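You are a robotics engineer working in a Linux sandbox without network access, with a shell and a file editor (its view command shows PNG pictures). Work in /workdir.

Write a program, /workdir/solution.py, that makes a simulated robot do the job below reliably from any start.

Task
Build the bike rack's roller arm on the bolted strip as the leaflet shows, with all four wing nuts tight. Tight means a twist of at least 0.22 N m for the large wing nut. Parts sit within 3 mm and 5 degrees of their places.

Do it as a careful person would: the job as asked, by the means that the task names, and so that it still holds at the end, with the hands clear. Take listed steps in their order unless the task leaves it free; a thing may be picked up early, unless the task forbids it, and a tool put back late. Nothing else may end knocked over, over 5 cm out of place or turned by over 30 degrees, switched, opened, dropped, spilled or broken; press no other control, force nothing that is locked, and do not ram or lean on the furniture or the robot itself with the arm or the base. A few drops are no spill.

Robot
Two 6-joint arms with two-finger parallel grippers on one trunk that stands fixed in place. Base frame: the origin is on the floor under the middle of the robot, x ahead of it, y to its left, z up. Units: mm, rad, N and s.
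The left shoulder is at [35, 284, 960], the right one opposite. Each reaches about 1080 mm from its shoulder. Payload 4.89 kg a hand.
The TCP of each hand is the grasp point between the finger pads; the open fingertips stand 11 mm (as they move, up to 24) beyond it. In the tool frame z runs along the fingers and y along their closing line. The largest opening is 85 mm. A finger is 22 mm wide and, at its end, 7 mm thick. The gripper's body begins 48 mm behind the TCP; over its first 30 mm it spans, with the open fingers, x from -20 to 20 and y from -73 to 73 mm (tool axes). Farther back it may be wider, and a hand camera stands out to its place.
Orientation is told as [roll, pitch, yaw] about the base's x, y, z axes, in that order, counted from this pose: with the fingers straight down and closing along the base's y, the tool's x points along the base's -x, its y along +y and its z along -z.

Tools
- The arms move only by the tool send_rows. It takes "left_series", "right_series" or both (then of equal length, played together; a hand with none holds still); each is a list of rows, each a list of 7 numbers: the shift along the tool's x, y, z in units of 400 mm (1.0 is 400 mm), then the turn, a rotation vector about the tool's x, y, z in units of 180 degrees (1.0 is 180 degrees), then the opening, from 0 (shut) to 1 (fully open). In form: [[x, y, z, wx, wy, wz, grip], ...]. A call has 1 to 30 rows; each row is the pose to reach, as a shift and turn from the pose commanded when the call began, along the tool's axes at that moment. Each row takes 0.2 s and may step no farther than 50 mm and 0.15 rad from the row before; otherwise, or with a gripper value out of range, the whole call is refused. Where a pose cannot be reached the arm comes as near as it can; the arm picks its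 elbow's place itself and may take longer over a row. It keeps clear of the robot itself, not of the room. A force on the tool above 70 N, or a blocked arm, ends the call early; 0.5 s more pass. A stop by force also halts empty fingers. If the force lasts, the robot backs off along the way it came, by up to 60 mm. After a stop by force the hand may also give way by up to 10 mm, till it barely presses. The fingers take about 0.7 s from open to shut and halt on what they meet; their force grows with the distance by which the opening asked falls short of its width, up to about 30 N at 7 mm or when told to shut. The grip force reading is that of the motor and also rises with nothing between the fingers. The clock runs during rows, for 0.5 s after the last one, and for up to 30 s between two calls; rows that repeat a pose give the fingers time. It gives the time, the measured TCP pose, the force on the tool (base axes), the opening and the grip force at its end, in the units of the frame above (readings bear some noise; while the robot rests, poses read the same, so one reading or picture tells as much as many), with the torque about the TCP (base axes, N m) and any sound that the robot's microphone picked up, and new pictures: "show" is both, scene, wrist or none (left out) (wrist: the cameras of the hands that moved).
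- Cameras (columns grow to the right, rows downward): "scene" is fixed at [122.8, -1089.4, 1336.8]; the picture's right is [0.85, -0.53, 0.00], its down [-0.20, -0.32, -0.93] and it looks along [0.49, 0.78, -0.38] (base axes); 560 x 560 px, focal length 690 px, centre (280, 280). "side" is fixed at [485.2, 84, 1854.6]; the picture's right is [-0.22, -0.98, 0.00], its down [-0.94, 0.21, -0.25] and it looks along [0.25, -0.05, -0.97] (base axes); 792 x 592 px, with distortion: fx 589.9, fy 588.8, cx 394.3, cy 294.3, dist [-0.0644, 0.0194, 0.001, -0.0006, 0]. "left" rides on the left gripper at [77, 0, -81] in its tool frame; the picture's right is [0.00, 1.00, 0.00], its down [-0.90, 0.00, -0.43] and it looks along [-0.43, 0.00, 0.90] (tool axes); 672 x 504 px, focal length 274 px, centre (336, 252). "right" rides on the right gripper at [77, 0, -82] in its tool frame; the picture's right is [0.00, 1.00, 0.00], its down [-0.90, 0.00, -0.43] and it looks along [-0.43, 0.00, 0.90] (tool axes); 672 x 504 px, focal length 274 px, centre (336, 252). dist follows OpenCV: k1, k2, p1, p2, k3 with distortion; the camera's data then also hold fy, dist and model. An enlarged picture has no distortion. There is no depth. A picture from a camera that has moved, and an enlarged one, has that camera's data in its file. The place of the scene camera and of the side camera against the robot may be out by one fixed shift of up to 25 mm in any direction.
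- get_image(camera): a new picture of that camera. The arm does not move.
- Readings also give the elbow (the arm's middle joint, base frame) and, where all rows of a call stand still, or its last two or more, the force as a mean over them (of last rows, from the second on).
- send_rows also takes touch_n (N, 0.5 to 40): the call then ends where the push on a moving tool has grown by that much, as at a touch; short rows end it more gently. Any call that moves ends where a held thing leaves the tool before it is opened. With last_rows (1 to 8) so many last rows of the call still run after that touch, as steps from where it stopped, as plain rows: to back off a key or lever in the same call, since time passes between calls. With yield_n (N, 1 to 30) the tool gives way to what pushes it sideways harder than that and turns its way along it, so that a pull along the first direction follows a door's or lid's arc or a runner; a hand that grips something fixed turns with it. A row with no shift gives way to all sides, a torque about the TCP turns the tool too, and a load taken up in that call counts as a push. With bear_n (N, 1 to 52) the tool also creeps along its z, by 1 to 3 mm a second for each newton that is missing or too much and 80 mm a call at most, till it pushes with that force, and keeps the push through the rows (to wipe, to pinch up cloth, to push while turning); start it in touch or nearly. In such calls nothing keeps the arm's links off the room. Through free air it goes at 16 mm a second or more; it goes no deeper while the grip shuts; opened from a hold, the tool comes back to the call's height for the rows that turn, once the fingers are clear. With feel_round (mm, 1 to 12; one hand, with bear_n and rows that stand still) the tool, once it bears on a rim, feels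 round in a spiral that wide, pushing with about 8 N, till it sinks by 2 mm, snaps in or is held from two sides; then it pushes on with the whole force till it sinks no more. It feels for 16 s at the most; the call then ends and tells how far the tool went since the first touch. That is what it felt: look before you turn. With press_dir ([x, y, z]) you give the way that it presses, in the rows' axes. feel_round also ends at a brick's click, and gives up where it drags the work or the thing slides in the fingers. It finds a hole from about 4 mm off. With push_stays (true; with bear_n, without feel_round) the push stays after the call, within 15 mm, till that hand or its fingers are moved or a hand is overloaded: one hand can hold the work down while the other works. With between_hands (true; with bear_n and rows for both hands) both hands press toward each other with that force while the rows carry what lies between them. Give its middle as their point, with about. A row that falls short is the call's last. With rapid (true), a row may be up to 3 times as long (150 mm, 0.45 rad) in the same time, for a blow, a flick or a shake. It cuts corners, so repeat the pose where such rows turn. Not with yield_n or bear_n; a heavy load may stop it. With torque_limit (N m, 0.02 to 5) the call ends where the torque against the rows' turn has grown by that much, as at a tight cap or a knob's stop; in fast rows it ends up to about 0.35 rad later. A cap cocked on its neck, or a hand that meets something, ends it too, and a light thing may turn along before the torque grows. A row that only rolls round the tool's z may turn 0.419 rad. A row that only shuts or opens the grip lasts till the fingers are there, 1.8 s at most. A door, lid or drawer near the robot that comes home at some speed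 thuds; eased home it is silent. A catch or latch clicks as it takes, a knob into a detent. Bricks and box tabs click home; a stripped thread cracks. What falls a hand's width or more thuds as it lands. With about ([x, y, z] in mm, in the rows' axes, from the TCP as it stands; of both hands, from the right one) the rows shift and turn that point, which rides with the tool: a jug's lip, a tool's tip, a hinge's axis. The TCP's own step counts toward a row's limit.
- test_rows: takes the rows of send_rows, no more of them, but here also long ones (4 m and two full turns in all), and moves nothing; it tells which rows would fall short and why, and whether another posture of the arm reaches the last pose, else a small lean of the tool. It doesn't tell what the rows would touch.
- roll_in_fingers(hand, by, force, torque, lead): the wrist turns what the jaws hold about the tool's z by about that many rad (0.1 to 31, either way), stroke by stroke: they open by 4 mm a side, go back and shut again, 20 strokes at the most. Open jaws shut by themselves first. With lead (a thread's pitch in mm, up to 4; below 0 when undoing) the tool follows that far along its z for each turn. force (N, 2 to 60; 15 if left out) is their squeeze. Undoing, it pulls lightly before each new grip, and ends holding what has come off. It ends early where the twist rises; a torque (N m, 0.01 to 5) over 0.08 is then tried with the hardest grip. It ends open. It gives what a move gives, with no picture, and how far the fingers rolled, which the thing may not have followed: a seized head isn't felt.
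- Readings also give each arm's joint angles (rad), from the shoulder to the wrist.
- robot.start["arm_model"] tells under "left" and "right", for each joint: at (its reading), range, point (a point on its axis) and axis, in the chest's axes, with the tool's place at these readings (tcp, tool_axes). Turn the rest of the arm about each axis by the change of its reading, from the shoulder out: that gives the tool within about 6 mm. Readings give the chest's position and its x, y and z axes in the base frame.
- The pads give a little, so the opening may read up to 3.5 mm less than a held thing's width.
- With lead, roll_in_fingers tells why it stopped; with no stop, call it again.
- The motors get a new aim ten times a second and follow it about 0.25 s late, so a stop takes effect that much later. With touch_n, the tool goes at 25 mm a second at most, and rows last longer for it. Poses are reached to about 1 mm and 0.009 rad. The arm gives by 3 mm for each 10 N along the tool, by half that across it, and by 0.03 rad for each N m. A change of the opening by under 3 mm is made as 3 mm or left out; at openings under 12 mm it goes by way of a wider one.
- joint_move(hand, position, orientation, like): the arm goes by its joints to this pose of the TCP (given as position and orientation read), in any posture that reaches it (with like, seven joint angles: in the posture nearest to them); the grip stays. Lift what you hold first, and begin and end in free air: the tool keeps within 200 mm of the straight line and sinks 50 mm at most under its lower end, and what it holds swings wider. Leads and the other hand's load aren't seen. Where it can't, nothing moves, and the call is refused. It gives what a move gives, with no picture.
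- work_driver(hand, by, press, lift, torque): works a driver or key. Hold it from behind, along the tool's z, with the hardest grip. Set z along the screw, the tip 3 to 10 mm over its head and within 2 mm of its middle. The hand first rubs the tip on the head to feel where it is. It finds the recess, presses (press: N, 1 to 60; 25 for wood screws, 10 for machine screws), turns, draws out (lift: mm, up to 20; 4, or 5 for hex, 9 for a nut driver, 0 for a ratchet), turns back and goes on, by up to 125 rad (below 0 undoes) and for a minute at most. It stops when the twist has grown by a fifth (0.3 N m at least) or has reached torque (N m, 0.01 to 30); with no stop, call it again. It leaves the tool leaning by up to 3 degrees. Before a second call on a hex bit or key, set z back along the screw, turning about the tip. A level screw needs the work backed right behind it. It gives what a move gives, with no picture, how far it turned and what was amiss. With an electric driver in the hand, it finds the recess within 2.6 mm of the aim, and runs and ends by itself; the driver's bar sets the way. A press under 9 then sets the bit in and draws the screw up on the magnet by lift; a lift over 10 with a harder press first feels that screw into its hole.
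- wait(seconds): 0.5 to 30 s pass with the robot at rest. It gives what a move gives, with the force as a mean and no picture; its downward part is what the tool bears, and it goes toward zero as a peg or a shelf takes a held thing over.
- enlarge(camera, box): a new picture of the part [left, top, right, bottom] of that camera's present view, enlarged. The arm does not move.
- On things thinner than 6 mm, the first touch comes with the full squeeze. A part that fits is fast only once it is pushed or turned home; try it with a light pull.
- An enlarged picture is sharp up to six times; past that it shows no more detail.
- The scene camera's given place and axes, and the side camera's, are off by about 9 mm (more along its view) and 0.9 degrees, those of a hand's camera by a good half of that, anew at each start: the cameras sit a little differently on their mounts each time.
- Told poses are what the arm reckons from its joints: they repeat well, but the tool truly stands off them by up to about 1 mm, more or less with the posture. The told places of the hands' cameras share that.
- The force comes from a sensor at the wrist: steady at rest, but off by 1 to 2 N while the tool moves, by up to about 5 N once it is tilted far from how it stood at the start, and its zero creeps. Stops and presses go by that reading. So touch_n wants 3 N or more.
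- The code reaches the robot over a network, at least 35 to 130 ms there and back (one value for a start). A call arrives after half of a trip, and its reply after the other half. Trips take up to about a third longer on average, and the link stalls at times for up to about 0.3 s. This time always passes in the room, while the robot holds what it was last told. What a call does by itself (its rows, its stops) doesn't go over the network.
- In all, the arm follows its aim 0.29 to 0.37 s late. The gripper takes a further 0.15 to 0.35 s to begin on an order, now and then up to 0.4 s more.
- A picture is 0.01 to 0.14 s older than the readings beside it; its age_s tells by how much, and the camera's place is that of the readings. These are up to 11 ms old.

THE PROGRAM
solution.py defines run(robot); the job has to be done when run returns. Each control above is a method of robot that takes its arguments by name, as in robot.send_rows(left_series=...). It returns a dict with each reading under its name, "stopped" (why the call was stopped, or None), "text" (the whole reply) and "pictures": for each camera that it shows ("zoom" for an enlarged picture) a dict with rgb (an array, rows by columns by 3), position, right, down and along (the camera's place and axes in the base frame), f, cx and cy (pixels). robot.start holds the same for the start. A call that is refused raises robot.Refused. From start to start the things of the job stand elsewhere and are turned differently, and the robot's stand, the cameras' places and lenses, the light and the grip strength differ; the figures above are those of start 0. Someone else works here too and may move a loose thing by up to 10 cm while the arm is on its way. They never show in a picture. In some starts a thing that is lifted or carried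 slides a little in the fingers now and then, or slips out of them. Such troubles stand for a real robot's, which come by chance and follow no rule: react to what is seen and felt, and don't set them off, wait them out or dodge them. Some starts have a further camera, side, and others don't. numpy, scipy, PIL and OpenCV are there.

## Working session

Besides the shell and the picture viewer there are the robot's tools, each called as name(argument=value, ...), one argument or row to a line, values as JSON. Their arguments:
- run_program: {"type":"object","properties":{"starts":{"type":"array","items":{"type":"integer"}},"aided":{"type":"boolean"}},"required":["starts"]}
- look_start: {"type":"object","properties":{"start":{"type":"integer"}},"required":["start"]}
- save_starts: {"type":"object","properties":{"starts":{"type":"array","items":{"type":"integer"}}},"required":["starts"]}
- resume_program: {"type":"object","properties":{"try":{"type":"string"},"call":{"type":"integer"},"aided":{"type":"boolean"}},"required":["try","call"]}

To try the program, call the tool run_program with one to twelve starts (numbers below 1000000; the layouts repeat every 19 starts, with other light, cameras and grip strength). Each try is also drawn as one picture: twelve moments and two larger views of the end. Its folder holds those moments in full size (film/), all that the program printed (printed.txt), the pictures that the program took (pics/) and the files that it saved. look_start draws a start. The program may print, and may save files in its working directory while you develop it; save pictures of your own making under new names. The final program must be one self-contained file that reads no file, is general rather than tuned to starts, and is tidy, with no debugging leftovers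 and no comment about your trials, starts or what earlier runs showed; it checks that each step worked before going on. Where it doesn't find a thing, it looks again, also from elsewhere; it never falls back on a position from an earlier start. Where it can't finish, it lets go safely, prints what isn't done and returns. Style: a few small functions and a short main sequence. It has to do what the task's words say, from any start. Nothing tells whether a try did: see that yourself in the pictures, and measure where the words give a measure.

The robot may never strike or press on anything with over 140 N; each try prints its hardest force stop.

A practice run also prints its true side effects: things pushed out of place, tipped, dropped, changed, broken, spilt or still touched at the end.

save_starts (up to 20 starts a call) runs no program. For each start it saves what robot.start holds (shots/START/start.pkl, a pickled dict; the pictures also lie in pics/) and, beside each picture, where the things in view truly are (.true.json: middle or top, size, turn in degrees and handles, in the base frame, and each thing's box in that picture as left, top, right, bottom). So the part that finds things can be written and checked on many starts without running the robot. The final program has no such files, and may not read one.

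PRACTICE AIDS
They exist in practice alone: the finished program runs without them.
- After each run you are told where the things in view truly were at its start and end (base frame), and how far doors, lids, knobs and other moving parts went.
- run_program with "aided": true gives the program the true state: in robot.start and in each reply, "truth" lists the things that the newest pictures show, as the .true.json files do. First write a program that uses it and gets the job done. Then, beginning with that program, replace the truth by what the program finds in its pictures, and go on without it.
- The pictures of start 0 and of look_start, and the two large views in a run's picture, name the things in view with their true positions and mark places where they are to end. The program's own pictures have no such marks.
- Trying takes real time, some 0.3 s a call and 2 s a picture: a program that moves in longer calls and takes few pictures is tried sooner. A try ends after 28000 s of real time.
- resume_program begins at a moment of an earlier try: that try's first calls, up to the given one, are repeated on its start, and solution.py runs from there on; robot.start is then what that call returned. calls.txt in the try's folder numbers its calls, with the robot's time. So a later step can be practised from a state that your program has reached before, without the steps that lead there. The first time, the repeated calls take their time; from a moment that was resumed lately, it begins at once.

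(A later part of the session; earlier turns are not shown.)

run_program(
  starts=[113,105,109,108,5016,5017,5019,5020,5021,5023,5025,5033],
)

```text
start 113: the program ran to its end; ended at 1309 s after 620 calls; force stops 0; side effects: none; picture: runs/024_start113/film.png
truly, at the start (base frame, mm): tyre flange middle [734.0, 260.0, 756.0], turned -12.0 degrees; tyre flange middle [729.0, 335.0, 756.0], turned 105.0 degrees; oiled roller middle [636.0, 59.0, 782.0], turned -112.0 degrees; tyre flange middle [843.0, 334.0, 756.0], turned 12.0 degrees; tyre flange middle [766.0, 183.0, 756.0], turned 88.0 degrees; oiled roller middle [666.0, -24.0, 782.0], turned 46.0 degrees; short spacer middle [707.0, -353.0, 767.0], turned 157.0 degrees; short spacer middle [824.0, -456.0, 767.0], turned 121.0 degrees; short spacer middle [893.0, -407.0, 767.0], turned 115.0 degrees; short spacer middle [874.0, -528.0, 767.0], turned 151.0 degrees; tyre fork middle [842.0, 215.0, 771.0], turned -90.0 degrees; cover strip middle [870.0, -115.0, 771.0], turned -90.0 degrees; wide washer middle [770.0, -350.0, 765.0], turned -90.0 degrees; wide washer middle [770.0, -405.0, 765.0], turned -90.0 degrees; wide washer middle [770.0, -460.0, 765.0], turned -90.0 degrees; wide washer middle [770.0, -515.0, 765.0], turned -90.0 degrees
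truly, at the end (base frame, mm): tyre flange middle [771.0, 27.0, 839.0], turned -31.0 degrees; tyre flange middle [771.0, 27.0, 771.0], turned 93.0 degrees; oiled roller middle [771.0, 27.0, 805.0], turned -109.0 degrees; tyre flange middle [769.0, -256.0, 839.0], turned 158.0 degrees; tyre flange middle [770.0, -256.0, 771.0], turned -65.0 degrees; oiled roller middle [770.0, -256.0, 805.0], turned 27.0 degrees; short spacer middle [771.0, -160.0, 828.0], turned 180.0 degrees; short spacer middle [771.0, -70.0, 782.0], turned 135.0 degrees; short spacer middle [770.0, -159.0, 782.0], turned 134.0 degrees; short spacer middle [771.0, -69.0, 828.0], turned -180.0 degrees; tyre fork middle [736.0, -115.0, 805.0], turned -90.0 degrees; cover strip middle [771.0, -115.0, 851.0], turned -90.0 degrees; wide washer middle [769.0, -255.0, 860.0], turned -136.0 degrees; wide washer middle [770.0, -70.0, 860.0], turned -89.0 degrees; wide washer middle [771.0, 27.0, 860.0], turned -71.0 degrees; wide washer middle [770.0, -159.0, 860.0], turned -86.0 degrees
The roller arm is built and its wing nuts are tight.

start 105: the program ran to its end; ended at 526 s after 228 calls; force stops 0; side effects: none; picture: runs/024_start105/film.png
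truly, at the start (base frame, mm): tyre flange middle [751.0, 414.0, 756.0], turned -117.0 degrees; tyre flange middle [920.0, 433.0, 756.0], turned 150.0 degrees; oiled roller middle [795.0, 64.0, 782.0], turned 36.0 degrees; tyre flange middle [706.0, 310.0, 756.0], turned 18.0 degrees; tyre flange middle [838.0, 292.0, 756.0], turned 25.0 degrees; oiled roller middle [737.0, 185.0, 782.0], turned -96.0 degrees; short spacer middle [918.0, -246.0, 767.0], turned -108.0 degrees; short spacer middle [918.0, -366.0, 767.0], turned -17.0 degrees; short spacer middle [992.0, -293.0, 767.0], turned -78.0 degrees; short spacer middle [955.0, -431.0, 767.0], turned -90.0 degrees; tyre fork middle [942.0, 315.0, 771.0], turned -90.0 degrees; cover strip middle [970.0, -15.0, 771.0], turned -90.0 degrees; wide washer middle [870.0, -250.0, 765.0], turned -90.0 degrees; wide washer middle [870.0, -305.0, 765.0], turned -90.0 degrees; wide washer middle [870.0, -360.0, 765.0], turned -90.0 degrees; wide washer middle [870.0, -415.0, 765.0], turned -90.0 degrees
truly, at the end (base frame, mm): tyre flange middle [870.0, -156.0, 771.0], turned -13.0 degrees; tyre flange middle [871.0, 127.0, 771.0], turned 121.0 degrees; oiled roller middle [871.0, 127.0, 805.0], turned 38.0 degrees; tyre flange middle [870.0, 127.0, 839.0], turned 17.0 degrees; tyre flange middle [870.0, -156.0, 839.0], turned 43.0 degrees; oiled roller middle [871.0, -156.0, 805.0], turned -118.0 degrees; short spacer middle [870.0, 31.0, 828.0], turned 180.0 degrees; short spacer middle [871.0, 31.0, 782.0], turned -135.0 degrees; short spacer middle [870.0, -59.0, 828.0], turned -45.0 degrees; short spacer middle [870.0, -60.0, 782.0], turned -90.0 degrees; tyre fork middle [838.0, -15.0, 805.0], turned -90.0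 degrees; cover strip middle [970.0, -15.0, 771.0], turned -90.0 degrees; wide washer middle [870.0, -250.0, 765.0], turned -90.0 degrees; wide washer middle [870.0, -305.0, 765.0], turned -90.0 degrees; wide washer middle [870.0, -360.0, 765.0], turned -90.0 degrees; wide washer middle [870.0, -415.0, 765.0], turned -90.0 degrees
Trying again: the flange is not where it was.
Trying again: no cover can be taken.
Trying again: no cover can be taken.
Trying again: no cover can be taken.
Trying again: no cover can be taken.
Not done: no cover could be put on. Still to do: cover, washer, washer, washer, washer, nut, nut, nut, nut.

start 109: the program ran to its end; ended at 1364 s after 604 calls; force stops 0; side effects: none; picture: runs/024_start109/film.png
truly, at the start (base frame, mm): tyre flange middle [630.0, 303.0, 752.0], turned -70.0 degrees; tyre flange middle [724.0, 260.0, 756.0], turned -173.0 degrees; oiled roller middle [760.0, -86.0, 782.0], turned 53.0 degrees; tyre flange middle [654.0, -50.0, 756.0], turned 175.0 degrees; tyre flange middle [810.0, 131.0, 756.0], turned 89.0 degrees; oiled roller middle [717.0, 62.0, 782.0], turned -5.0 degrees; short spacer middle [968.0, -448.0, 763.0], turned -11.0 degrees; short spacer middle [800.0, -617.0, 767.0], turned -80.0 degrees; short spacer middle [905.0, -457.0, 767.0], turned -90.0 degrees; short spacer middle [869.0, -572.0, 767.0], turned -11.0 degrees; tyre fork middle [892.0, 165.0, 771.0], turned -90.0 degrees; cover strip middle [920.0, -165.0, 771.0], turned -90.0 degrees; wide washer middle [820.0, -400.0, 765.0], turned -90.0 degrees; wide washer middle [820.0, -455.0, 765.0], turned -90.0 degrees; wide washer middle [820.0, -510.0, 765.0], turned -90.0 degrees; wide washer middle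 [820.0, -565.0, 765.0], turned -90.0 degrees
truly, at the end (base frame, mm): tyre flange middle [820.0, -305.0, 839.0], turned 11.0 degrees; tyre flange middle [821.0, -23.0, 771.0], turned 173.0 degrees; oiled roller middle [820.0, -305.0, 805.0], turned 36.0 degrees; tyre flange middle [819.0, -305.0, 771.0], turned 159.0 degrees; tyre flange middle [821.0, -23.0, 839.0], turned 89.0 degrees; oiled roller middle [822.0, -22.0, 805.0], turned -82.0 degrees; short spacer middle [820.0, -209.0, 828.0], turned 89.0 degrees; short spacer middle [820.0, -210.0, 782.0], turned -43.0 degrees; short spacer middle [820.0, -119.0, 828.0], turned -90.0 degrees; short spacer middle [819.0, -119.0, 782.0], turned 0.0 degrees; tyre fork middle [788.0, -165.0, 805.0], turned -90.0 degrees; cover strip middle [820.0, -164.0, 851.0], turned -90.0 degrees; wide washer middle [820.0, -306.0, 860.0], turned 178.0 degrees; wide washer middle [820.0, -120.0, 860.0], turned -92.0 degrees; wide washer middle [821.0, -23.0, 860.0], turned -79.0 degrees; wide washer middle [819.0, -209.0, 860.0], turned -92.0 degrees
The roller arm is built and its wing nuts are tight.

start 108: the program ran to its end; ended at 1526 s after 662 calls; force stops 0; side effects: none; picture: runs/024_start108/film.png
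truly, at the start (base frame, mm): tyre flange middle [561.0, 48.0, 756.0], turned 111.0 degrees; tyre flange middle [714.0, 289.0, 756.0], turned 75.0 degrees; oiled roller middle [659.0, 175.0, 782.0], turned 126.0 degrees; tyre flange middle [556.0, 321.0, 756.0], turned 33.0 degrees; tyre flange middle [533.0, 143.0, 755.0], turned -171.0 degrees; oiled roller middle [794.0, 182.0, 782.0], turned 4.0 degrees; short spacer middle [805.0, -245.0, 767.0], turned -90.0 degrees; short spacer middle [622.0, -293.0, 767.0], turned 178.0 degrees; short spacer middle [790.0, -343.0, 767.0], turned -76.0 degrees; short spacer middle [656.0, -456.0, 767.0], turned -77.0 degrees; tyre fork middle [792.0, 315.0, 771.0], turned -90.0 degrees; cover strip middle [820.0, -15.0, 771.0], turned -90.0 degrees; wide washer middle [720.0, -250.0, 765.0], turned -90.0 degrees; wide washer middle [720.0, -305.0, 765.0], turned -90.0 degrees; wide washer middle [720.0, -360.0, 765.0], turned -90.0 degrees; wide washer middle [720.0, -415.0, 765.0], turned -90.0 degrees
truly, at the end (base frame, mm): tyre flange middle [720.0, 126.0, 839.0], turned 123.0 degrees; tyre flange middle [720.0, -156.0, 771.0], turned 46.0 degrees; oiled roller middle [720.0, 127.0, 805.0], turned 125.0 degrees; tyre flange middle [720.0, 127.0, 771.0], turned 0.0 degrees; tyre flange middle [719.0, -156.0, 839.0], turned 158.0 degrees; oiled roller middle [719.0, -156.0, 805.0], turned -19.0 degrees; short spacer middle [719.0, 31.0, 782.0], turned -43.0 degrees; short spacer middle [720.0, -59.0, 782.0], turned 180.0 degrees; short spacer middle [720.0, -59.0, 828.0], turned -90.0 degrees; short spacer middle [721.0, 30.0, 828.0], turned 0.0 degrees; tyre fork middle [687.0, -15.0, 805.0], turned -90.0 degrees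; cover strip middle [720.0, -16.0, 851.0], turned -90.0 degrees; wide washer middle [719.0, -156.0, 860.0], turned 179.0 degrees; wide washer middle [721.0, 127.0, 860.0], turned -88.0 degrees; wide washer middle [720.0, 30.0, 860.0], turned -56.0 degrees; wide washer middle [720.0, -60.0, 860.0], turned -63.0 degrees
Trying again: the spacer is not where it was.
Trying again: the nut left the fingers.
Trying again: the nut left the fingers.
The roller arm is built and its wing nuts are tight.

start 5016: the program ran to its end; ended at 900 s after 309 calls; force stops 0; side effects: none; picture: runs/024_start5016/film.png
truly, at the start (base frame, mm): tyre flange middle [864.0, 449.0, 755.0], turned -12.0 degrees; tyre flange middle [645.0, 376.0, 756.0], turned 98.0 degrees; oiled roller middle [704.0, 74.0, 782.0], turned -45.0 degrees; tyre flange middle [778.0, 444.0, 756.0], turned 74.0 degrees; tyre flange middle [716.0, 355.0, 756.0], turned 101.0 degrees; oiled roller middle [762.0, 165.0, 782.0], turned -85.0 degrees; short spacer middle [683.0, -68.0, 767.0], turned -25.0 degrees; short spacer middle [749.0, -363.0, 767.0], turned 145.0 degrees; short spacer middle [930.0, -441.0, 767.0], turned 2.0 degrees; short spacer middle [751.0, -455.0, 767.0], turned -22.0 degrees; tyre fork middle [892.0, 315.0, 771.0], turned -90.0 degrees; cover strip middle [920.0, -15.0, 771.0], turned -90.0 degrees; wide washer middle [820.0, -250.0, 765.0], turned -90.0 degrees; wide washer middle [820.0, -305.0, 765.0], turned -90.0 degrees; wide washer middle [820.0, -360.0, 765.0], turned -90.0 degrees; wide washer middle [820.0, -415.0, 765.0], turned -90.0 degrees
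truly, at the end (base frame, mm): tyre flange middle [820.0, -156.0, 839.0], turned -98.0 degrees; tyre flange middle [820.0, -156.0, 771.0], turned -119.0 degrees; oiled roller middle [821.0, 126.0, 805.0], turned -45.0 degrees; tyre flange middle [819.0, 126.0, 771.0], turned 44.0 degrees; tyre flange middle [819.0, 126.0, 839.0], turned 88.0 degrees; oiled roller middle [821.0, -156.0, 805.0], turned 5.0 degrees; short spacer middle [820.0, 29.0, 782.0], turned -2.0 degrees; short spacer middle [749.0, -363.0, 767.0], turned 145.0 degrees; short spacer middle [930.0, -441.0, 767.0], turned 2.0 degrees; short spacer middle [821.0, -59.0, 782.0], turned 0.0 degrees; tyre fork middle [758.0, -40.0, 783.0], turned -89.0 degrees; cover strip middle [920.0, -15.0, 771.0], turned -90.0 degrees; wide washer middle [820.0, -250.0, 765.0], turned -90.0 degrees; wide washer middle [820.0, -305.0, 765.0], turned -90.0 degrees; wide washer middle [820.0, -360.0, 765.0], turned -90.0 degrees; wide washer middle [820.0, -415.0, 765.0], turned -90.0 degrees
Trying again: dropped.
Trying again: no fork can be taken.
Trying again: no fork can be taken.
Trying again: no fork can be taken.
Not done: no fork could be put on. Still to do: fork, spacer, spacer, cover, washer, washer, washer, washer, nut, nut, nut, nut.

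start 5017: the program ran to its end; ended at 1160 s after 614 calls; force stops 0; side effects: none; picture: runs/024_start5017/film.png
truly, at the start (base frame, mm): tyre flange middle [728.0, 294.0, 756.0], turned 54.0 degrees; tyre flange middle [829.0, 287.0, 756.0], turned -2.0 degrees; oiled roller middle [650.0, -18.0, 782.0], turned 73.0 degrees; tyre flange middle [592.0, 157.0, 756.0], turned 46.0 degrees; tyre flange middle [617.0, -84.0, 756.0], turned -18.0 degrees; oiled roller middle [714.0, -25.0, 782.0], turned -1.0 degrees; short spacer middle [825.0, -397.0, 767.0], turned -78.0 degrees; short spacer middle [836.0, -548.0, 767.0], turned 6.0 degrees; short spacer middle [855.0, -457.0, 767.0], turned -90.0 degrees; short spacer middle [887.0, -614.0, 767.0], turned -171.0 degrees; tyre fork middle [842.0, 165.0, 771.0], turned -90.0 degrees; cover strip middle [870.0, -165.0, 771.0], turned -90.0 degrees; wide washer middle [770.0, -400.0, 765.0], turned -90.0 degrees; wide washer middle [770.0, -455.0, 765.0], turned -90.0 degrees; wide washer middle [770.0, -510.0, 765.0], turned -90.0 degrees; wide washer middle [770.0, -565.0, 765.0], turned -90.0 degrees
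truly, at the end (base frame, mm): tyre flange middle [770.0, -23.0, 839.0], turned 22.0 degrees; tyre flange middle [770.0, -24.0, 771.0], turned -11.0 degrees; oiled roller middle [770.0, -306.0, 805.0], turned 57.0 degrees; tyre flange middle [771.0, -306.0, 839.0], turned 139.0 degrees; tyre flange middle [770.0, -306.0, 771.0], turned -41.0 degrees; oiled roller middle [770.0, -24.0, 805.0], turned 2.0 degrees; short spacer middle [770.0, -209.0, 828.0], turned 91.0 degrees; short spacer middle [770.0, -210.0, 782.0], turned 45.0 degrees; short spacer middle [769.0, -120.0, 782.0], turned -88.0 degrees; short spacer middle [771.0, -120.0, 828.0], turned -45.0 degrees; tyre fork middle [738.0, -165.0, 805.0], turned -90.0 degrees; cover strip middle [770.0, -164.0, 851.0], turned -90.0 degrees; wide washer middle [771.0, -210.0, 860.0], turned -143.0 degrees; wide washer middle [770.0, -120.0, 860.0], turned -85.0 degrees; wide washer middle [770.0, -24.0, 860.0], turned -69.0 degrees; wide washer middle [771.0, -210.0, 863.0], turned -165.0 degrees
Trying again: the roller left the fingers.
Trying again: dropped.
Trying again: dropped.
Trying again: dropped.
Trying again: the spacer is not where it was.
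Trying again: dropped.
Trying again: dropped.
Trying again: the fingers missed the washer.
Trying again: the fingers missed the washer.
Trying again: dropped.
Trying again: no washer can be taken.
Trying again: the fingers missed the washer.
Trying again: the fingers missed the washer.
Trying again: the fingers missed the washer.
Trying again: the fingers missed the washer.
Trying again: the fingers missed the washer.
Trying again: the fingers missed the washer.
Trying again: the fingers missed the washer.
Not done: no washer could be put on. Still to do: washer, nut, nut, nut, nut.

start 5019: the program ran to its end; ended at 1231 s after 422 calls; force stops 0; side effects: none; picture: runs/024_start5019/film.png
truly, at the start (base frame, mm): tyre flange middle [544.0, 172.0, 756.0], turned -69.0 degrees; tyre flange middle [670.0, 389.0, 756.0], turned -54.0 degrees; oiled roller middle [651.0, 110.0, 782.0], turned 18.0 degrees; tyre flange middle [577.0, 92.0, 756.0], turned 174.0 degrees; tyre flange middle [559.0, 340.0, 756.0], turned -4.0 degrees; oiled roller middle [795.0, 140.0, 782.0], turned 122.0 degrees; short spacer middle [585.0, -222.0, 767.0], turned 57.0 degrees; short spacer middle [671.0, -414.0, 767.0], turned 160.0 degrees; short spacer middle [782.0, -378.0, 767.0], turned -161.0 degrees; short spacer middle [848.0, -500.0, 767.0], turned -167.0 degrees; tyre fork middle [792.0, 265.0, 771.0], turned -90.0 degrees; cover strip middle [820.0, -65.0, 771.0], turned -90.0 degrees; wide washer middle [720.0, -300.0, 765.0], turned -90.0 degrees; wide washer middle [720.0, -355.0, 765.0], turned -90.0 degrees; wide washer middle [720.0, -410.0, 765.0], turned -90.0 degrees; wide washer middle [720.0, -465.0, 765.0], turned -90.0 degrees
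truly, at the end (base frame, mm): tyre flange middle [720.0, -206.0, 771.0], turned 172.0 degrees; tyre flange middle [720.0, 77.0, 771.0], turned -88.0 degrees; oiled roller middle [721.0, -206.0, 805.0], turned -16.0 degrees; tyre flange middle [721.0, -206.0, 839.0], turned 146.0 degrees; tyre flange middle [720.0, 76.0, 839.0], turned -34.0 degrees; oiled roller middle [720.0, 77.0, 805.0], turned 111.0 degrees; short spacer middle [720.0, -19.0, 782.0], turned 45.0 degrees; short spacer middle [721.0, -110.0, 782.0], turned 178.0 degrees; short spacer middle [720.0, -19.0, 828.0], turned -135.0 degrees; short spacer middle [720.0, -110.0, 828.0], turned -135.0 degrees; tyre fork middle [687.0, -64.0, 805.0], turned -90.0 degrees; cover strip middle [737.0, -50.0, 863.0], turned -90.0 degrees; wide washer middle [720.0, -300.0, 765.0], turned -90.0 degrees; wide washer middle [720.0, -355.0, 765.0], turned -90.0 degrees; wide washer middle [720.0, -410.0, 765.0], turned -90.0 degrees; wide washer middle [720.0, -465.0, 765.0], turned -90.0 degrees
Trying again: dropped.
Trying again: dropped.
Trying again: something is in the way of the roller.
Trying again: the spacer is not where it was.
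Trying again: dropped.
Trying again: dropped.
Trying again: no cover can be taken.
Trying again: no cover can be taken.
Trying again: no cover can be taken.
Not done: no cover could be put on. Still to do: cover, washer, washer, washer, washer, nut, nut, nut, nut.

start 5020: the program ran to its end; ended at 1290 s after 546 calls; force stops 0; side effects: arm spacer00 on the floor; picture: runs/024_start5020/film.png
truly, at the start (base frame, mm): tyre flange middle [826.0, 315.0, 756.0], turned 22.0 degrees; tyre flange middle [737.0, 245.0, 756.0], turned -170.0 degrees; oiled roller middle [689.0, 67.0, 782.0], turned -70.0 degrees; tyre flange middle [636.0, 315.0, 756.0], turned 28.0 degrees; tyre flange middle [891.0, 412.0, 756.0], turned -43.0 degrees; oiled roller middle [719.0, 175.0, 782.0], turned 27.0 degrees; short spacer middle [623.0, -137.0, 763.0], turned -142.0 degrees; short spacer middle [905.0, -369.0, 767.0], turned -90.0 degrees; short spacer middle [929.0, -283.0, 767.0], turned -31.0 degrees; short spacer middle [909.0, -463.0, 767.0], turned 136.0 degrees; tyre fork middle [892.0, 315.0, 771.0], turned -90.0 degrees; cover strip middle [920.0, -15.0, 771.0], turned -90.0 degrees; wide washer middle [820.0, -250.0, 765.0], turned -90.0 degrees; wide washer middle [820.0, -305.0, 765.0], turned -90.0 degrees; wide washer middle [820.0, -360.0, 765.0], turned -90.0 degrees; wide washer middle [820.0, -415.0, 765.0], turned -90.0 degrees
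truly, at the end (base frame, mm): tyre flange middle [820.0, 127.0, 839.0], turned -81.0 degrees; tyre flange middle [820.0, -156.0, 839.0], turned -119.0 degrees; oiled roller middle [820.0, -156.0, 805.0], turned -92.0 degrees; tyre flange middle [820.0, 127.0, 771.0], turned 17.0 degrees; tyre flange middle [820.0, -156.0, 771.0], turned 148.0 degrees; oiled roller middle [821.0, 127.0, 805.0], turned 21.0 degrees; short spacer middle [57.0, 260.0, 15.0], turned -148.0 degrees; short spacer middle [820.0, 30.0, 828.0], turned -90.0 degrees; short spacer middle [820.0, 30.0, 782.0], turned -49.0 degrees; short spacer middle [820.0, -60.0, 782.0], turned 135.0 degrees; tyre fork middle [786.0, -14.0, 805.0], turned -90.0 degrees; cover strip middle [920.0, -15.0, 771.0], turned -90.0 degrees; wide washer middle [820.0, -250.0, 765.0], turned -90.0 degrees; wide washer middle [820.0, -305.0, 765.0], turned -90.0 degrees; wide washer middle [820.0, -360.0, 765.0], turned -90.0 degrees; wide washer middle [820.0, -415.0, 765.0], turned -90.0 degrees
Trying again: dropped.
Trying again: the flange is not where it was.
Trying again: the roller left the fingers.
Trying again: dropped.
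Trying again: the spacer is not where it was.
Trying again: the spacer does not go down its bolt.
Trying again: the fork left the fingers.
Trying again: no fork can be taken.
Trying again: no spacer can be taken.
Trying again: the spacer is not where it was.
Trying again: the spacer is not where it was.
Trying again: the spacer is not where it was.
Trying again: the spacer is not where it was.
Trying again: the spacer is not where it was.
Trying again: the spacer is not where it was.
Trying again: the spacer is not where it was.
Not done: no spacer could be put on. Still to do: spacer, cover, washer, washer, washer, washer, nut, nut, nut, nut.

start 5021: the program ran to its end; ended at 817 s after 333 calls; force stops 0; side effects: none; picture: runs/024_start5021/film.png
truly, at the start (base frame, mm): tyre flange middle [499.0, 384.0, 756.0], turned 123.0 degrees; tyre flange middle [528.0, 81.0, 756.0], turned -171.0 degrees; oiled roller middle [649.0, 167.0, 782.0], turned 37.0 degrees; tyre flange middle [674.0, 358.0, 756.0], turned -166.0 degrees; tyre flange middle [523.0, 284.0, 756.0], turned 11.0 degrees; oiled roller middle [614.0, 98.0, 782.0], turned 26.0 degrees; short spacer middle [510.0, -184.0, 767.0], turned -59.0 degrees; short spacer middle [801.0, -414.0, 767.0], turned -45.0 degrees; short spacer middle [523.0, -476.0, 767.0], turned 87.0 degrees; short spacer middle [587.0, -492.0, 767.0], turned 56.0 degrees; tyre fork middle [742.0, 265.0, 771.0], turned -90.0 degrees; cover strip middle [770.0, -65.0, 771.0], turned -90.0 degrees; wide washer middle [670.0, -300.0, 765.0], turned -90.0 degrees; wide washer middle [670.0, -355.0, 765.0], turned -90.0 degrees; wide washer middle [670.0, -410.0, 765.0], turned -90.0 degrees;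 wide washer middle [670.0, -465.0, 765.0], turned -90.0 degrees
truly, at the end (base frame, mm): tyre flange middle [670.0, 77.0, 839.0], turned 83.0 degrees; tyre flange middle [670.0, 78.0, 771.0], turned 167.0 degrees; oiled roller middle [671.0, -206.0, 805.0], turned 26.0 degrees; tyre flange middle [670.0, -206.0, 839.0], turned 175.0 degrees; tyre flange middle [671.0, -206.0, 771.0], turned -13.0 degrees; oiled roller middle [671.0, 78.0, 805.0], turned 14.0 degrees; short spacer middle [510.0, -184.0, 767.0], turned -59.0 degrees; short spacer middle [671.0, -109.0, 782.0], turned -45.0 degrees; short spacer middle [523.0, -476.0, 767.0], turned 87.0 degrees; short spacer middle [670.0, -20.0, 782.0], turned 132.0 degrees; tyre fork middle [710.0, 111.0, 813.0], turned -69.0 degrees; cover strip middle [770.0, -65.0, 771.0], turned -90.0 degrees; wide washer middle [670.0, -300.0, 765.0], turned -90.0 degrees; wide washer middle [670.0, -355.0, 765.0], turned -90.0 degrees; wide washer middle [670.0, -410.0, 765.0], turned -90.0 degrees; wide washer middle [670.0, -465.0, 765.0], turned -90.0 degrees
Trying again: dropped.
Trying again: dropped.
Trying again: no fork can be taken.
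Trying again: no fork can be taken.
Trying again: no fork can be taken.
Not done: no fork could be put on. Still to do: fork, spacer, spacer, cover, washer, washer, washer, washer, nut, nut, nut, nut.

start 5023: the program ran to its end; ended at 1250 s after 574 calls; force stops 0; side effects: none; picture: runs/024_start5023/film.png
truly, at the start (base frame, mm): tyre flange middle [693.0, 453.0, 753.0], turned -172.0 degrees; tyre flange middle [809.0, 374.0, 756.0], turned -73.0 degrees; oiled roller middle [876.0, 198.0, 782.0], turned 96.0 degrees; tyre flange middle [765.0, 289.0, 756.0], turned -46.0 degrees; tyre flange middle [676.0, 104.0, 756.0], turned -136.0 degrees; oiled roller middle [694.0, 222.0, 782.0], turned -145.0 degrees; short spacer middle [905.0, -245.0, 767.0], turned -90.0 degrees; short spacer middle [894.0, -370.0, 767.0], turned -113.0 degrees; short spacer middle [752.0, -313.0, 767.0], turned -88.0 degrees; short spacer middle [932.0, -307.0, 767.0], turned 52.0 degrees; tyre fork middle [892.0, 315.0, 771.0], turned -90.0 degrees; cover strip middle [920.0, -15.0, 771.0], turned -90.0 degrees; wide washer middle [820.0, -250.0, 765.0], turned -90.0 degrees; wide washer middle [820.0, -305.0, 765.0], turned -90.0 degrees; wide washer middle [820.0, -360.0, 765.0], turned -90.0 degrees; wide washer middle [820.0, -415.0, 765.0], turned -90.0 degrees
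truly, at the end (base frame, mm): tyre flange middle [820.0, -156.0, 771.0], turned 78.0 degrees; tyre flange middle [821.0, 127.0, 839.0], turned -88.0 degrees; oiled roller middle [820.0, 128.0, 805.0], turned 39.0 degrees; tyre flange middle [821.0, -156.0, 839.0], turned 80.0 degrees; tyre flange middle [820.0, 127.0, 771.0], turned -133.0 degrees; oiled roller middle [821.0, -156.0, 805.0], turned -75.0 degrees; short spacer middle [820.0, -59.0, 782.0], turned -90.0 degrees; short spacer middle [819.0, -59.0, 828.0], turned 44.0 degrees; short spacer middle [820.0, 31.0, 828.0], turned -90.0 degrees; short spacer middle [820.0, 30.0, 782.0], turned 45.0 degrees; tyre fork middle [787.0, -14.0, 805.0], turned -90.0 degrees; cover strip middle [820.0, -15.0, 851.0], turned -90.0 degrees; wide washer middle [821.0, -59.0, 860.0], turned -163.0 degrees; wide washer middle [820.0, 127.0, 860.0], turned 166.0 degrees; wide washer middle [821.0, -156.0, 860.0], turned 61.0 degrees; wide washer middle [821.0, 31.0, 860.0], turned -72.0 degrees
Trying again: dropped.
Trying again: the roller is not where it was.
Trying again: dropped.
Trying again: dropped.
Trying again: dropped.
Trying again: the washer left the fingers.
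Trying again: dropped.
Trying again: dropped.
Trying again: no nut can be taken.
Trying again: no nut can be taken.
Trying again: no nut can be taken.
Trying again: no nut can be taken.
Not done: no nut could be put on. Still to do: nut.

start 5025: the program ran to its end; ended at 1443 s after 624 calls; force stops 0; side effects: none; picture: runs/024_start5025/film.png
truly, at the start (base frame, mm): tyre flange middle [586.0, 315.0, 756.0], turned -100.0 degrees; tyre flange middle [699.0, 316.0, 756.0], turned -99.0 degrees; oiled roller middle [602.0, 43.0, 782.0], turned -103.0 degrees; tyre flange middle [555.0, -50.0, 756.0], turned 126.0 degrees; tyre flange middle [538.0, 37.0, 756.0], turned -81.0 degrees; oiled roller middle [766.0, 98.0, 782.0], turned 153.0 degrees; short spacer middle [522.0, -290.0, 763.0], turned 7.0 degrees; short spacer middle [559.0, -470.0, 767.0], turned -12.0 degrees; short spacer middle [841.0, -421.0, 767.0], turned -69.0 degrees; short spacer middle [852.0, -515.0, 767.0], turned 155.0 degrees; tyre fork middle [792.0, 215.0, 771.0], turned -90.0 degrees; cover strip middle [820.0, -115.0, 771.0], turned -90.0 degrees; wide washer middle [720.0, -350.0, 765.0], turned -90.0 degrees; wide washer middle [720.0, -405.0, 765.0], turned -90.0 degrees; wide washer middle [720.0, -460.0, 765.0], turned -90.0 degrees; wide washer middle [720.0, -515.0, 765.0], turned -90.0 degrees
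truly, at the end (base frame, mm): tyre flange middle [720.0, 27.0, 771.0], turned -111.0 degrees; tyre flange middle [720.0, 28.0, 839.0], turned -112.0 degrees; oiled roller middle [720.0, -257.0, 805.0], turned 153.0 degrees; tyre flange middle [719.0, -256.0, 771.0], turned 104.0 degrees; tyre flange middle [720.0, -256.0, 839.0], turned -20.0 degrees; oiled roller middle [720.0, 27.0, 805.0], turned 149.0 degrees; short spacer middle [720.0, -159.0, 828.0], turned 45.0 degrees; short spacer middle [720.0, -160.0, 782.0], turned 0.0 degrees; short spacer middle [720.0, -69.0, 828.0], turned -45.0 degrees; short spacer middle [719.0, -69.0, 782.0], turned -180.0 degrees; tyre fork middle [687.0, -114.0, 805.0], turned -90.0 degrees; cover strip middle [720.0, -115.0, 851.0], turned -90.0 degrees; wide washer middle [719.0, -159.0, 860.0], turned -123.0 degrees; wide washer middle [720.0, -69.0, 860.0], turned -74.0 degrees; wide washer middle [720.0, 27.0, 860.0], turned -81.0 degrees; wide washer middle [719.0, -256.0, 860.0], turned -128.0 degrees
Trying again: dropped.
Trying again: dropped.
Trying again: dropped.
Trying again: the fingers missed the washer.
Trying again: dropped.
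Trying again: the fingers missed the washer.
Trying again: dropped.
Trying again: the nut is not where it was.
The roller arm is built and its wing nuts are tight.

start 5033: the program ran to its end; ended at 401 s after 181 calls; force stops 0; side effects: none; picture: runs/024_start5033/film.png
truly, at the start (base frame, mm): tyre flange middle [869.0, 271.0, 756.0], turned -74.0 degrees; tyre flange middle [692.0, 223.0, 756.0], turned 44.0 degrees; oiled roller middle [692.0, 52.0, 782.0], turned -27.0 degrees; tyre flange middle [668.0, 145.0, 756.0], turned -169.0 degrees; tyre flange middle [653.0, -121.0, 756.0], turned -159.0 degrees; oiled roller middle [752.0, 17.0, 782.0], turned 99.0 degrees; short spacer middle [745.0, -380.0, 767.0], turned -4.0 degrees; short spacer middle [934.0, -523.0, 767.0], turned -26.0 degrees; short spacer middle [767.0, -538.0, 767.0], turned 103.0 degrees; short spacer middle [871.0, -490.0, 767.0], turned 63.0 degrees; tyre fork middle [892.0, 165.0, 771.0], turned -90.0 degrees; cover strip middle [920.0, -165.0, 771.0], turned -90.0 degrees; wide washer middle [820.0, -400.0, 765.0], turned -90.0 degrees; wide washer middle [820.0, -455.0, 765.0], turned -90.0 degrees; wide washer middle [820.0, -510.0, 765.0], turned -90.0 degrees; wide washer middle [820.0, -565.0, 765.0], turned -90.0 degrees
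truly, at the end (base frame, mm): tyre flange middle [820.0, -306.0, 839.0], turned 135.0 degrees; tyre flange middle [819.0, -24.0, 771.0], turned 21.0 degrees; oiled roller middle [821.0, -306.0, 805.0], turned -66.0 degrees; tyre flange middle [820.0, -24.0, 839.0], turned 178.0 degrees; tyre flange middle [820.0, -306.0, 771.0], turned -167.0 degrees; oiled roller middle [820.0, -22.0, 805.0], turned 79.0 degrees; short spacer middle [745.0, -380.0, 767.0], turned -4.0 degrees; short spacer middle [820.0, -120.0, 782.0], turned 0.0 degrees; short spacer middle [821.0, -209.0, 782.0], turned 135.0 degrees; short spacer middle [871.0, -490.0, 767.0], turned 63.0 degrees; tyre fork middle [748.0, -157.0, 759.0], turned -90.0 degrees; cover strip middle [920.0, -165.0, 771.0], turned -90.0 degrees; wide washer middle [820.0, -400.0, 765.0], turned -90.0 degrees; wide washer middle [820.0, -455.0, 765.0], turned -90.0 degrees; wide washer middle [820.0, -510.0, 765.0], turned -90.0 degrees; wide washer middle [820.0, -565.0, 765.0], turned -90.0 degrees
Trying again: dropped.
Trying again: dropped.
Trying again: no fork can be taken.
Trying again: no fork can be taken.
Trying again: no fork can be taken.
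Not done: no fork could be put on. Still to do: fork, spacer, spacer, cover, washer, washer, washer, washer, nut, nut, nut, nut.
```

```bash
cd /workdir
cat dev/sum.py dev/lg.py dev/rp.py dev/p7.py; cat src/4_arm.py
```

```text
# per-seat one-line summary of a log
import sys,re
for f in sys.argv[1:]:
    out=[f]; 
    for l in open(f+'/log.txt'):
        w=l.split()
        if len(w)<3 or not w[0].isdigit(): continue
        k=w[2]
        if k=='===': out.append(f'\n{w[4]}{w[5][:2]}@{w[0]}/{float(w[1]):.0f}')
        elif k=='pick': out.append(f'{w[4][0].upper()}{w[3][:2]}t{w[8]}'+('R' if w[-1]=='relay' else '')+(w[14][5:] if 'pinch' in w[14] else ''))
        elif k=='locate': out.append('l'+w[5][1:]+(w[-2]+w[-1] if w[3]=='nut' and w[4]!='7' else ''))
        elif k=='tighten': out.append(f'[{w[3][0]} {w[5]}deg M{w[9]}]')
        elif k=='roll' and w[4]=='STOPPED': out.append('stop')
        elif k in('NOPLAN','UPRIGHT','END'): out.append(k)
        elif k=='picked': out.append('w%+.1f'%(float(w[5])-float(w[7])) if w[3]=='True' else 'replan')
        elif k=='hold': out.append('h'+w[5][1:]+('' if w[3]=='True' else '!'))
        elif k=='bolts': out.append('b'+w[3][1:])
        elif k=='feel' and w[3]=='touch': out.append('T'+re.search(r'\[(.*?)\]',l).group(1).split()[2])
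        elif k=='seated': out.append('s'+w[4][1:]+('' if w[3]=='0' else '@'+w[3]))
        elif k=='stock': out.append('*')
        elif k=='odd': out.append('odd'+('+' if len(w)>5 else '-'))
        elif k in('PRINT','SOUND','STOP','REFUSED'):
            t=' '.join(w[3:]).replace('Trying again: ','').replace('heard: ','').replace('the ','').replace('is not where it was','gone').replace('fingers missed','missed').replace('[ ','[')
            if not t.startswith(('dropped','thud')) and not (k=='PRINT' and t.startswith('stopped')): out.append('<'+t[:38]+f'#{w[0]}>')
    s=' '.join(out)
    print(s)
# compact log: lg.py folder [from [to]]
import sys,re
f=sys.argv[1]; a=int(sys.argv[2]) if len(sys.argv)>2 else 0; b=int(sys.argv[3]) if len(sys.argv)>3 else 1e9; n=0
for l in open('runs/'+f+'/log.txt'):
    w=l.split()
    if w and w[0].isdigit(): n=int(w[0])
    if not w or not a<=n<=b or (len(w)>2 and w[2] in ('settle','set_down','stock') and '-a' not in sys.argv): continue
    if len(w)>3 and w[2:4]==['feel','free'] and '-a' not in sys.argv: continue
    l=re.sub(r'\s+',' ',l).replace('[ ','[').replace(' ]',']')
    print(l[:230])
# replay helpers: exec after off.py
exec(open('dev/off.py').read())
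_s=open('dev/dbg.py').read()
exec(_s[_s.index('def restore('):_s.index('def dump(')]); exec(_s[_s.index("def states("):_s.index("@wrap('roll')")]); exec(_s[_s.index('def dpose('):_s.index('LAST = {}')])
@lru_cache(None)
def picmap(folder):
    calls=[int(l.split()[0]) for l in open(folder+'/calls.txt') if 'enlarge' in l]
    files=sorted(glob.glob(folder+'/pics/*_zoom.png'),key=lambda f:int(os.path.basename(f).split('_')[0]))
    return dict(zip(calls[len(calls)-len(files):],files))
def pic(folder,call): return load(picmap(folder)[call])
def scene(folder,st):
    b=restore(st,None); arm=b.arms[st.get('side')=='right']
    tool=st['view']@inv(arm.eye)
    return b,arm,View(pic(folder,st['call']),st['view'],arm.fingers(tool))
def wide(folder,last,T,arm):
    P=[pic(folder,c) for c in range(last-3,last+1)]
    a, b, c, d = (np.asarray(tile["rgb"], np.float32)[..., :3] + 1 for tile in P)
    top, bottom = (np.hstack([l, r * np.median(l[:, -2:] / r[:, :2], (0, 1))]) for l, r in ((a, b), (c, d)))
    return View(dict(P[0],rgb=np.vstack([top, bottom * np.median(top[-2:] / bottom[:2], (0, 1))])),T,arm.fingers(T@inv(arm.eye)))
# p7.py folder:call ... : what is loose there, and plans
exec(open('dev/rp.py').read())
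for a in sys.argv[1:]:
    f,c=a.split(':'); S=states('runs/'+f); st=[s for s in S if s['call']<=int(c)][-1]; b=restore(st,None); seat=SEATS[min(len(b.mounted),19)]
    print(a,st['tag'],st['call'],'frame',b.frame[:3,3].round(),'seat',seat.kind,'clutter',[apply(inv(b.frame),c.centre)[:2].round().astype(int).tolist() for c in b.clutter])
    for p in b.loose:
        if p.kind!=seat.kind: continue
        t=time.time(); R=b.relief(p); P=all_picks(b,p,R); d=plan_direct(b,p,seat,R); r=plan_relay(b,p,seat,R)
        print('  ',p.kind,apply(inv(b.frame),p.centre).round(1),'axis',p.T[:3,2],'share %.2f'%p.share,len(p.misses),'picks',[(q.arm.side[0],round(q.cost),round(q.grasp.width)) for q in P[:6]],'direct %.0f relay %.0f'%(d.cost,r.cost),'%.1fs'%(time.time()-t))
# ---------------------------------------------------------------- the arms

FULL_OPENING = 85.0
DOWN = np.diag([-1.0, 1.0, -1.0])  # the tool's axes at roll, pitch and yaw zero
STRETCH_MARGIN = 5.0               # how far short of straight the arm stays
TWIST_LIMIT = 170.0                # the last joint's range, less a margin
PAD_EDGES = [((-10.5, 0, -30), (-10.5, 0, -5)), ((-6, 0, -0.2), (6, 0, -0.2)), ((11, 1.75, -35), (11, 1.75, -6)),
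             ((11, 6.8, -12), (11, 6.8, -6)), ((10, 1.5, -1.75), (10, 6, -1.75)), ((11, 1.5, -37.25), (11, 6, -37.25))]


class Mishap(Exception):
    """A step did not go as planned."""


class Slip(Mishap):
    """The held part has left the fingers."""


def fingertip(opening):
    """How far the fingertips stand beyond the TCP."""
    return 24.3 - 57 * (1 - np.cos(np.arcsin((opening / 2 - 5.9) / 57)))


def hand_boxes(opening):
    """Pads, fingers, links, body and camera, each as its x, y and z ranges in the tool's frame."""
    y, tip = opening / 2, fingertip(opening)
    finger = [((-11, 11), (y, y + 7.5), (tip - 38, tip)), ((-8, 8), (y + 7, y + 14), (tip - 44, tip - 6)),
              ((-15, 15), (y, y + 32), (-48, tip - 43)), ((-20, 20), (0, y / 2 + 51), (-66, -48)),
              ((-20, 20), (0, 71), (-102, -66))]
    body = [((-38, 38), (-38, 38), (-180, -102)), ((-54, -29), (-18, 18), (-120, -82)),
            ((65, 97), (-16, 16), (-115, -83)), ((37, 70), (-8, 8), (-128, -105))]
    return [(xs, sorted(np.multiply(ys, s)), zs) for xs, ys, zs in finger for s in (1, -1)] + body


@lru_cache(64)
def hand_points(opening, shut):
    """Points all over the hand as it shuts from one opening to the other."""
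    points = []
    for ranges in hand_boxes(opening) + hand_boxes(shut)[:2]:
        grid = np.stack(np.meshgrid(*(np.linspace(a, b, int((b - a) / 10) + 2) for a, b in ranges)), -1).reshape(-1, 3)
        points.append(grid[((grid == grid.min(0)) | (grid == grid.max(0))).any(1)])
    return np.vstack(points)


def told_axes(picture):
    return Rotation.from_matrix(np.c_[picture["right"], picture["down"], picture["along"]]).as_matrix()


class Arm:
    """One arm with its gripper and camera."""

    def __init__(self, robot, side):
        self.robot, self.side, self.asked = robot, side, FULL_OPENING
        self.shift = np.zeros(3)  # from this arm's readings to the frame that both arms share
        self.load = self.held = self.grasp = None  # the part in hand, its pose in the tool's frame, the grasp
        self.read(robot.start)
        self.measure_links(robot.start["arm_model"][side], robot.start["chest position"])
        self.calibrate(robot.start["pictures"][side])
        self.home = pose([400, 520 * np.sign(self.shoulder[1]), 1080], DOWN)  # clear of the bench and the other arm

    def measure_links(self, model, chest):
        points, axes = np.array(model["point"]), np.array(model["axis"])
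        self.shoulder, self.offset = points[0] + chest, (points[6] - points[0]) @ axes[1]
        links = np.diff(points[[0, 3, 4]], axis=0)
        self.length = norm(links - np.outer(links @ axes[1], axes[1]), axis=1).sum()
        self.wrist = abs((points[6] - points[5]) @ axes[5])
        self.hand = norm(np.cross(model["tcp"] - points[5], axes[5]))

    def calibrate(self, picture):
        """Find the camera's true place on the hand from where it sees the finger pads."""
        self.told_eye = inv(self.T) @ pose(picture["position"], told_axes(picture))
        self.lens, pads = View(picture, self.told_eye), Shape(1.0)
        for s in (1, -1):
            for a, b in (np.array(PAD_EDGES) + [0, self.width / 2, fingertip(self.width)]) * [1, s, 1]:
                pads.edge(a, b, X, X)
        guesses = [pose(z * Z, turn(Z, a)) for z in range(-18, 19, 3) for a in (-1.5, 0, 1.5)]
        T, self.calibration = best_fit(pads, guesses, self.lens, 16, [4, 4, 6, 2, 2, 2], 6)
        self.eye = inv(T) @ self.told_eye

    def read(self, reply):
        R = Rotation.from_euler("xyz", reply[self.side + "_orientation"]).as_matrix() @ DOWN
        self.T = pose(reply[self.side + "_position"] + self.shift, R)
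        self.width = reply[self.side + "_grip_width"]
        self.force, self.moment = (np.array(reply[self.side + name]) for name in ("_wrist_force", "_moment"))

    def carried(self):
        """Points of the held part, in the tool's frame."""
        return apply(self.held, self.load.shape.points) if self.load else np.zeros((0, 3))

    # Reach. These take a pose of the tool, or a stack of them.

    def joints(self, T):
        """The places of the three wrist joints, and the direction of the last joint's zero."""
        centre = T[..., :3, 3] - self.hand * T[..., :3, 2]
        x, y, _ = np.moveaxis(centre - self.shoulder, -1, 0)
        plane = np.arctan2(y, x) - np.arcsin(np.clip(self.offset / np.hypot(x, y), -1, 1))
        across = np.stack([-np.sin(plane), np.cos(plane), 0 * plane], -1)
        zero = unit(np.cross(T[..., :3, 2], across))
        bend = centre - self.wrist * zero
        return np.stack([centre, bend, bend - self.offset * across], -2), zero

    def twist(self, T):
        zero = self.joints(T)[1]
        return np.degrees(np.arctan2(-(zero * T[..., :3, 1]).sum(-1), -(zero * T[..., :3, 0]).sum(-1)))

    def spare_reach(self, T):
        return self.length - STRETCH_MARGIN - norm(self.joints(T)[0][..., 2, :] - self.shoulder, axis=-1)

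    def twisted(self, T, twist):
        return T @ spin(Z, self.twist(T) - twist)

    def drawn_in(self, T):
        """The pose, drawn toward the shoulder as far as the reach demands."""
        for _ in range(20):
            if self.spare_reach(T) >= -1:
                break
            T = shifted(T, unit((self.shoulder - T[:3, 3]) * [1, 1, 0]) * -self.spare_reach(T))
        return T

    def headroom(self, relief, T, opening, shut, margin):
        """How far the arm could sink from this pose before it came within margin of something."""
        joints = self.joints(T)[0]
        forearm = joints[2] + np.outer([0.1, 0.2, 0.3], self.shoulder - joints[2])
        return min(relief.headroom(apply(T, hand_points(round(opening), round(shut))), margin),
                   relief.headroom(np.vstack([joints, forearm]), 56) - 62)

    # Motion. These give why the arm stopped early, or None.

    def send(self, rows, **options):
        """Play rows of shift (mm), rotation vector (rad) and opening (mm)."""
        rows = np.array(rows, float) / [400, 400, 400, np.pi, np.pi, np.pi, FULL_OPENING]
        try:
            reply = self.robot.send_rows(**{self.side + "_series": rows.tolist()}, **options)
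        except self.robot.Refused as refusal:
            raise Mishap(refusal) from None
        self.read(reply)
        if self.load and (self.width < 0.5 * self.grasp.width or "left the tool" in (reply["stopped"] or "")):
            lost, self.load = self.load, None
            lost.T = self.T @ self.held
            raise Slip(f"the {lost.kind} left the fingers")
        return reply["stopped"]

    def between(self, A, B, step):
        """Poses from A to B that ease in and out and keep the last joint within its range."""
        tilt, a, b = rotvec(swing(A[:3, 2], B[:3, 2])), self.twist(A), self.twist(B)
        n = int(1.5 * norm(B[:3, 3] - A[:3, 3]) / step) + 1
        while True:
            s = np.arange(1, n + 1) / n
            poses = [self.drawn_in(self.twisted(pose(A[:3, 3] + k * (B - A)[:3, 3], turn(k * tilt) @ A[:3, :3]),
                                                a + k * (b - a))) for k in s * s * (3 - 2 * s)]
            worst = max(map(angle_between, [A] + poses, poses))
            if worst < 7.8:
                return poses
            n = int(n * worst / 7.5) + 1

    def follow(self, poses, **options):
        start = self.T
        while poses:
            steps = [inv(start) @ T for T in poses[:len(poses) // 2 if 30 < len(poses) <= 60 else 30]]
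            rows = [[*D[:3, 3], *rotvec(D[:3, :3]), self.asked] for D in steps]
            rows = list(itertools.takewhile(lambda row: norm(row[3:6]) < 2.8, rows))
            stopped = self.send(rows, **options)
            if stopped:
                return stopped
            start, poses = poses[len(rows) - 1], poses[len(rows):]
        return None

    def move(self, *targets, step=42.0):
        """Move through free air. A long way may end a little off, which a second move makes up for."""
        for way in (targets, targets[-1:]):
            poses = [self.T]
            for T in way:
                if T is way[-1] or norm((T - poses[-1])[:3, 3]) > 3 or angle_between(T, poses[-1]) > 1:
                    poses += self.between(poses[-1], T, step)
            if stopped := self.follow(poses[1:] + poses[-1:]):
                raise Mishap(stopped)
            if norm((self.T - poses[-1])[:3, 3]) < 10:
                return
        raise Mishap("the arm fell short")

    def feel(self, *legs, touch=6.0):
        """Move straight along the legs, each a target and the length of a row, till the tool touches."""
        poses = [self.T]
        for T, step in legs:
            start = poses[-1]
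            n = int(max(norm((T - start)[:3, 3]) / step, angle_between(start, T) / 3)) + 1
            D = inv(start) @ T
            poses += [start @ pose(k / n * D[:3, 3], turn(k / n * rotvec(D[:3, :3]))) for k in range(1, n + 1)]
        return self.follow(poses[1:], touch_n=touch)

    def settle(self, T, within):
        for _ in range(3):
            if norm((T - self.T)[:3, 3]) < within and angle_between(self.T, T) < 0.5 * within:
                break
            self.move(T)

    def grip(self, opening):
        self.asked = float(np.clip(opening, 0, FULL_OPENING))
        self.send([[0, 0, 0, 0, 0, 0, self.asked]] * 2)

    def take(self, part):
        """Shut the fingers on a part; they must stop at the width of the grasp."""
        opening = self.asked
        self.grip(0)
        if not -4 < self.width - self.grasp.width < 2.5:
            self.grip(opening)
            raise Mishap(f"the fingers missed the {part.kind}")
        self.load = part

    def let_go(self, opening):
        self.load = None
        self.grip(opening)

    # Pictures.

    def fingers(self, T):
        return [box(*ranges).at(T) for ranges in hand_boxes(self.width)[:6]]

    def sight(self, T):
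        """What the camera would have in view from a pose of the tool."""
        return self.lens.behind(self.fingers(T), T @ self.eye)

    def view(self, picture):
        tool = pose(self.T[:3, 3], told_axes(picture) @ self.told_eye[:3, :3].T)
        return View(picture, tool @ self.eye, self.fingers(tool))

    def enlarge(self, low, high):
        return self.robot.enlarge(camera=self.side, box=np.rint([*low, *high]).astype(int).tolist())["pictures"]["zoom"]

    def look(self, points, border):
        """A picture that is enlarged to show the points with a border (mm) around them."""
        uv = self.sight(self.T).project(np.vstack([points + border * d for d in (X, -X, Y, -Y)]))
        low, high, whole = uv.min(0).clip(0, self.lens.size), uv.max(0).clip(0, self.lens.size), self.lens.size
        half = whole * np.clip(((high - low) / whole).max(), 0.2, 1) / 2
        middle = np.clip((low + high) / 2, half, whole - half)
        return self.view(self.enlarge(middle - half, middle + half))

    def look_wide(self):
        """A sharp picture of all that lies clear of the fingers, put together from four enlarged ones."""
        size = np.array([4, 3]) * min(round(0.195 * self.lens.f), self.lens.size[0] // 8)
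        corner = np.array([self.lens.size[0] // 2 - size[0], 0])
        tiles = [self.enlarge(corner + size * at, corner + size * at + size) for at in ((0, 0), (1, 0), (0, 1), (1, 1))]
        a, b, c, d = (np.asarray(tile["rgb"], np.float32)[..., :3] + 1 for tile in tiles)
        top, bottom = (np.hstack([l, r * np.median(l[:, -2:] / r[:, :2], (0, 1))]) for l, r in ((a, b), (c, d)))
        rgb = np.vstack([top, bottom * np.median(top[-2:] / bottom[:2], (0, 1))])
        return self.view(dict(tiles[0], rgb=rgb))
```

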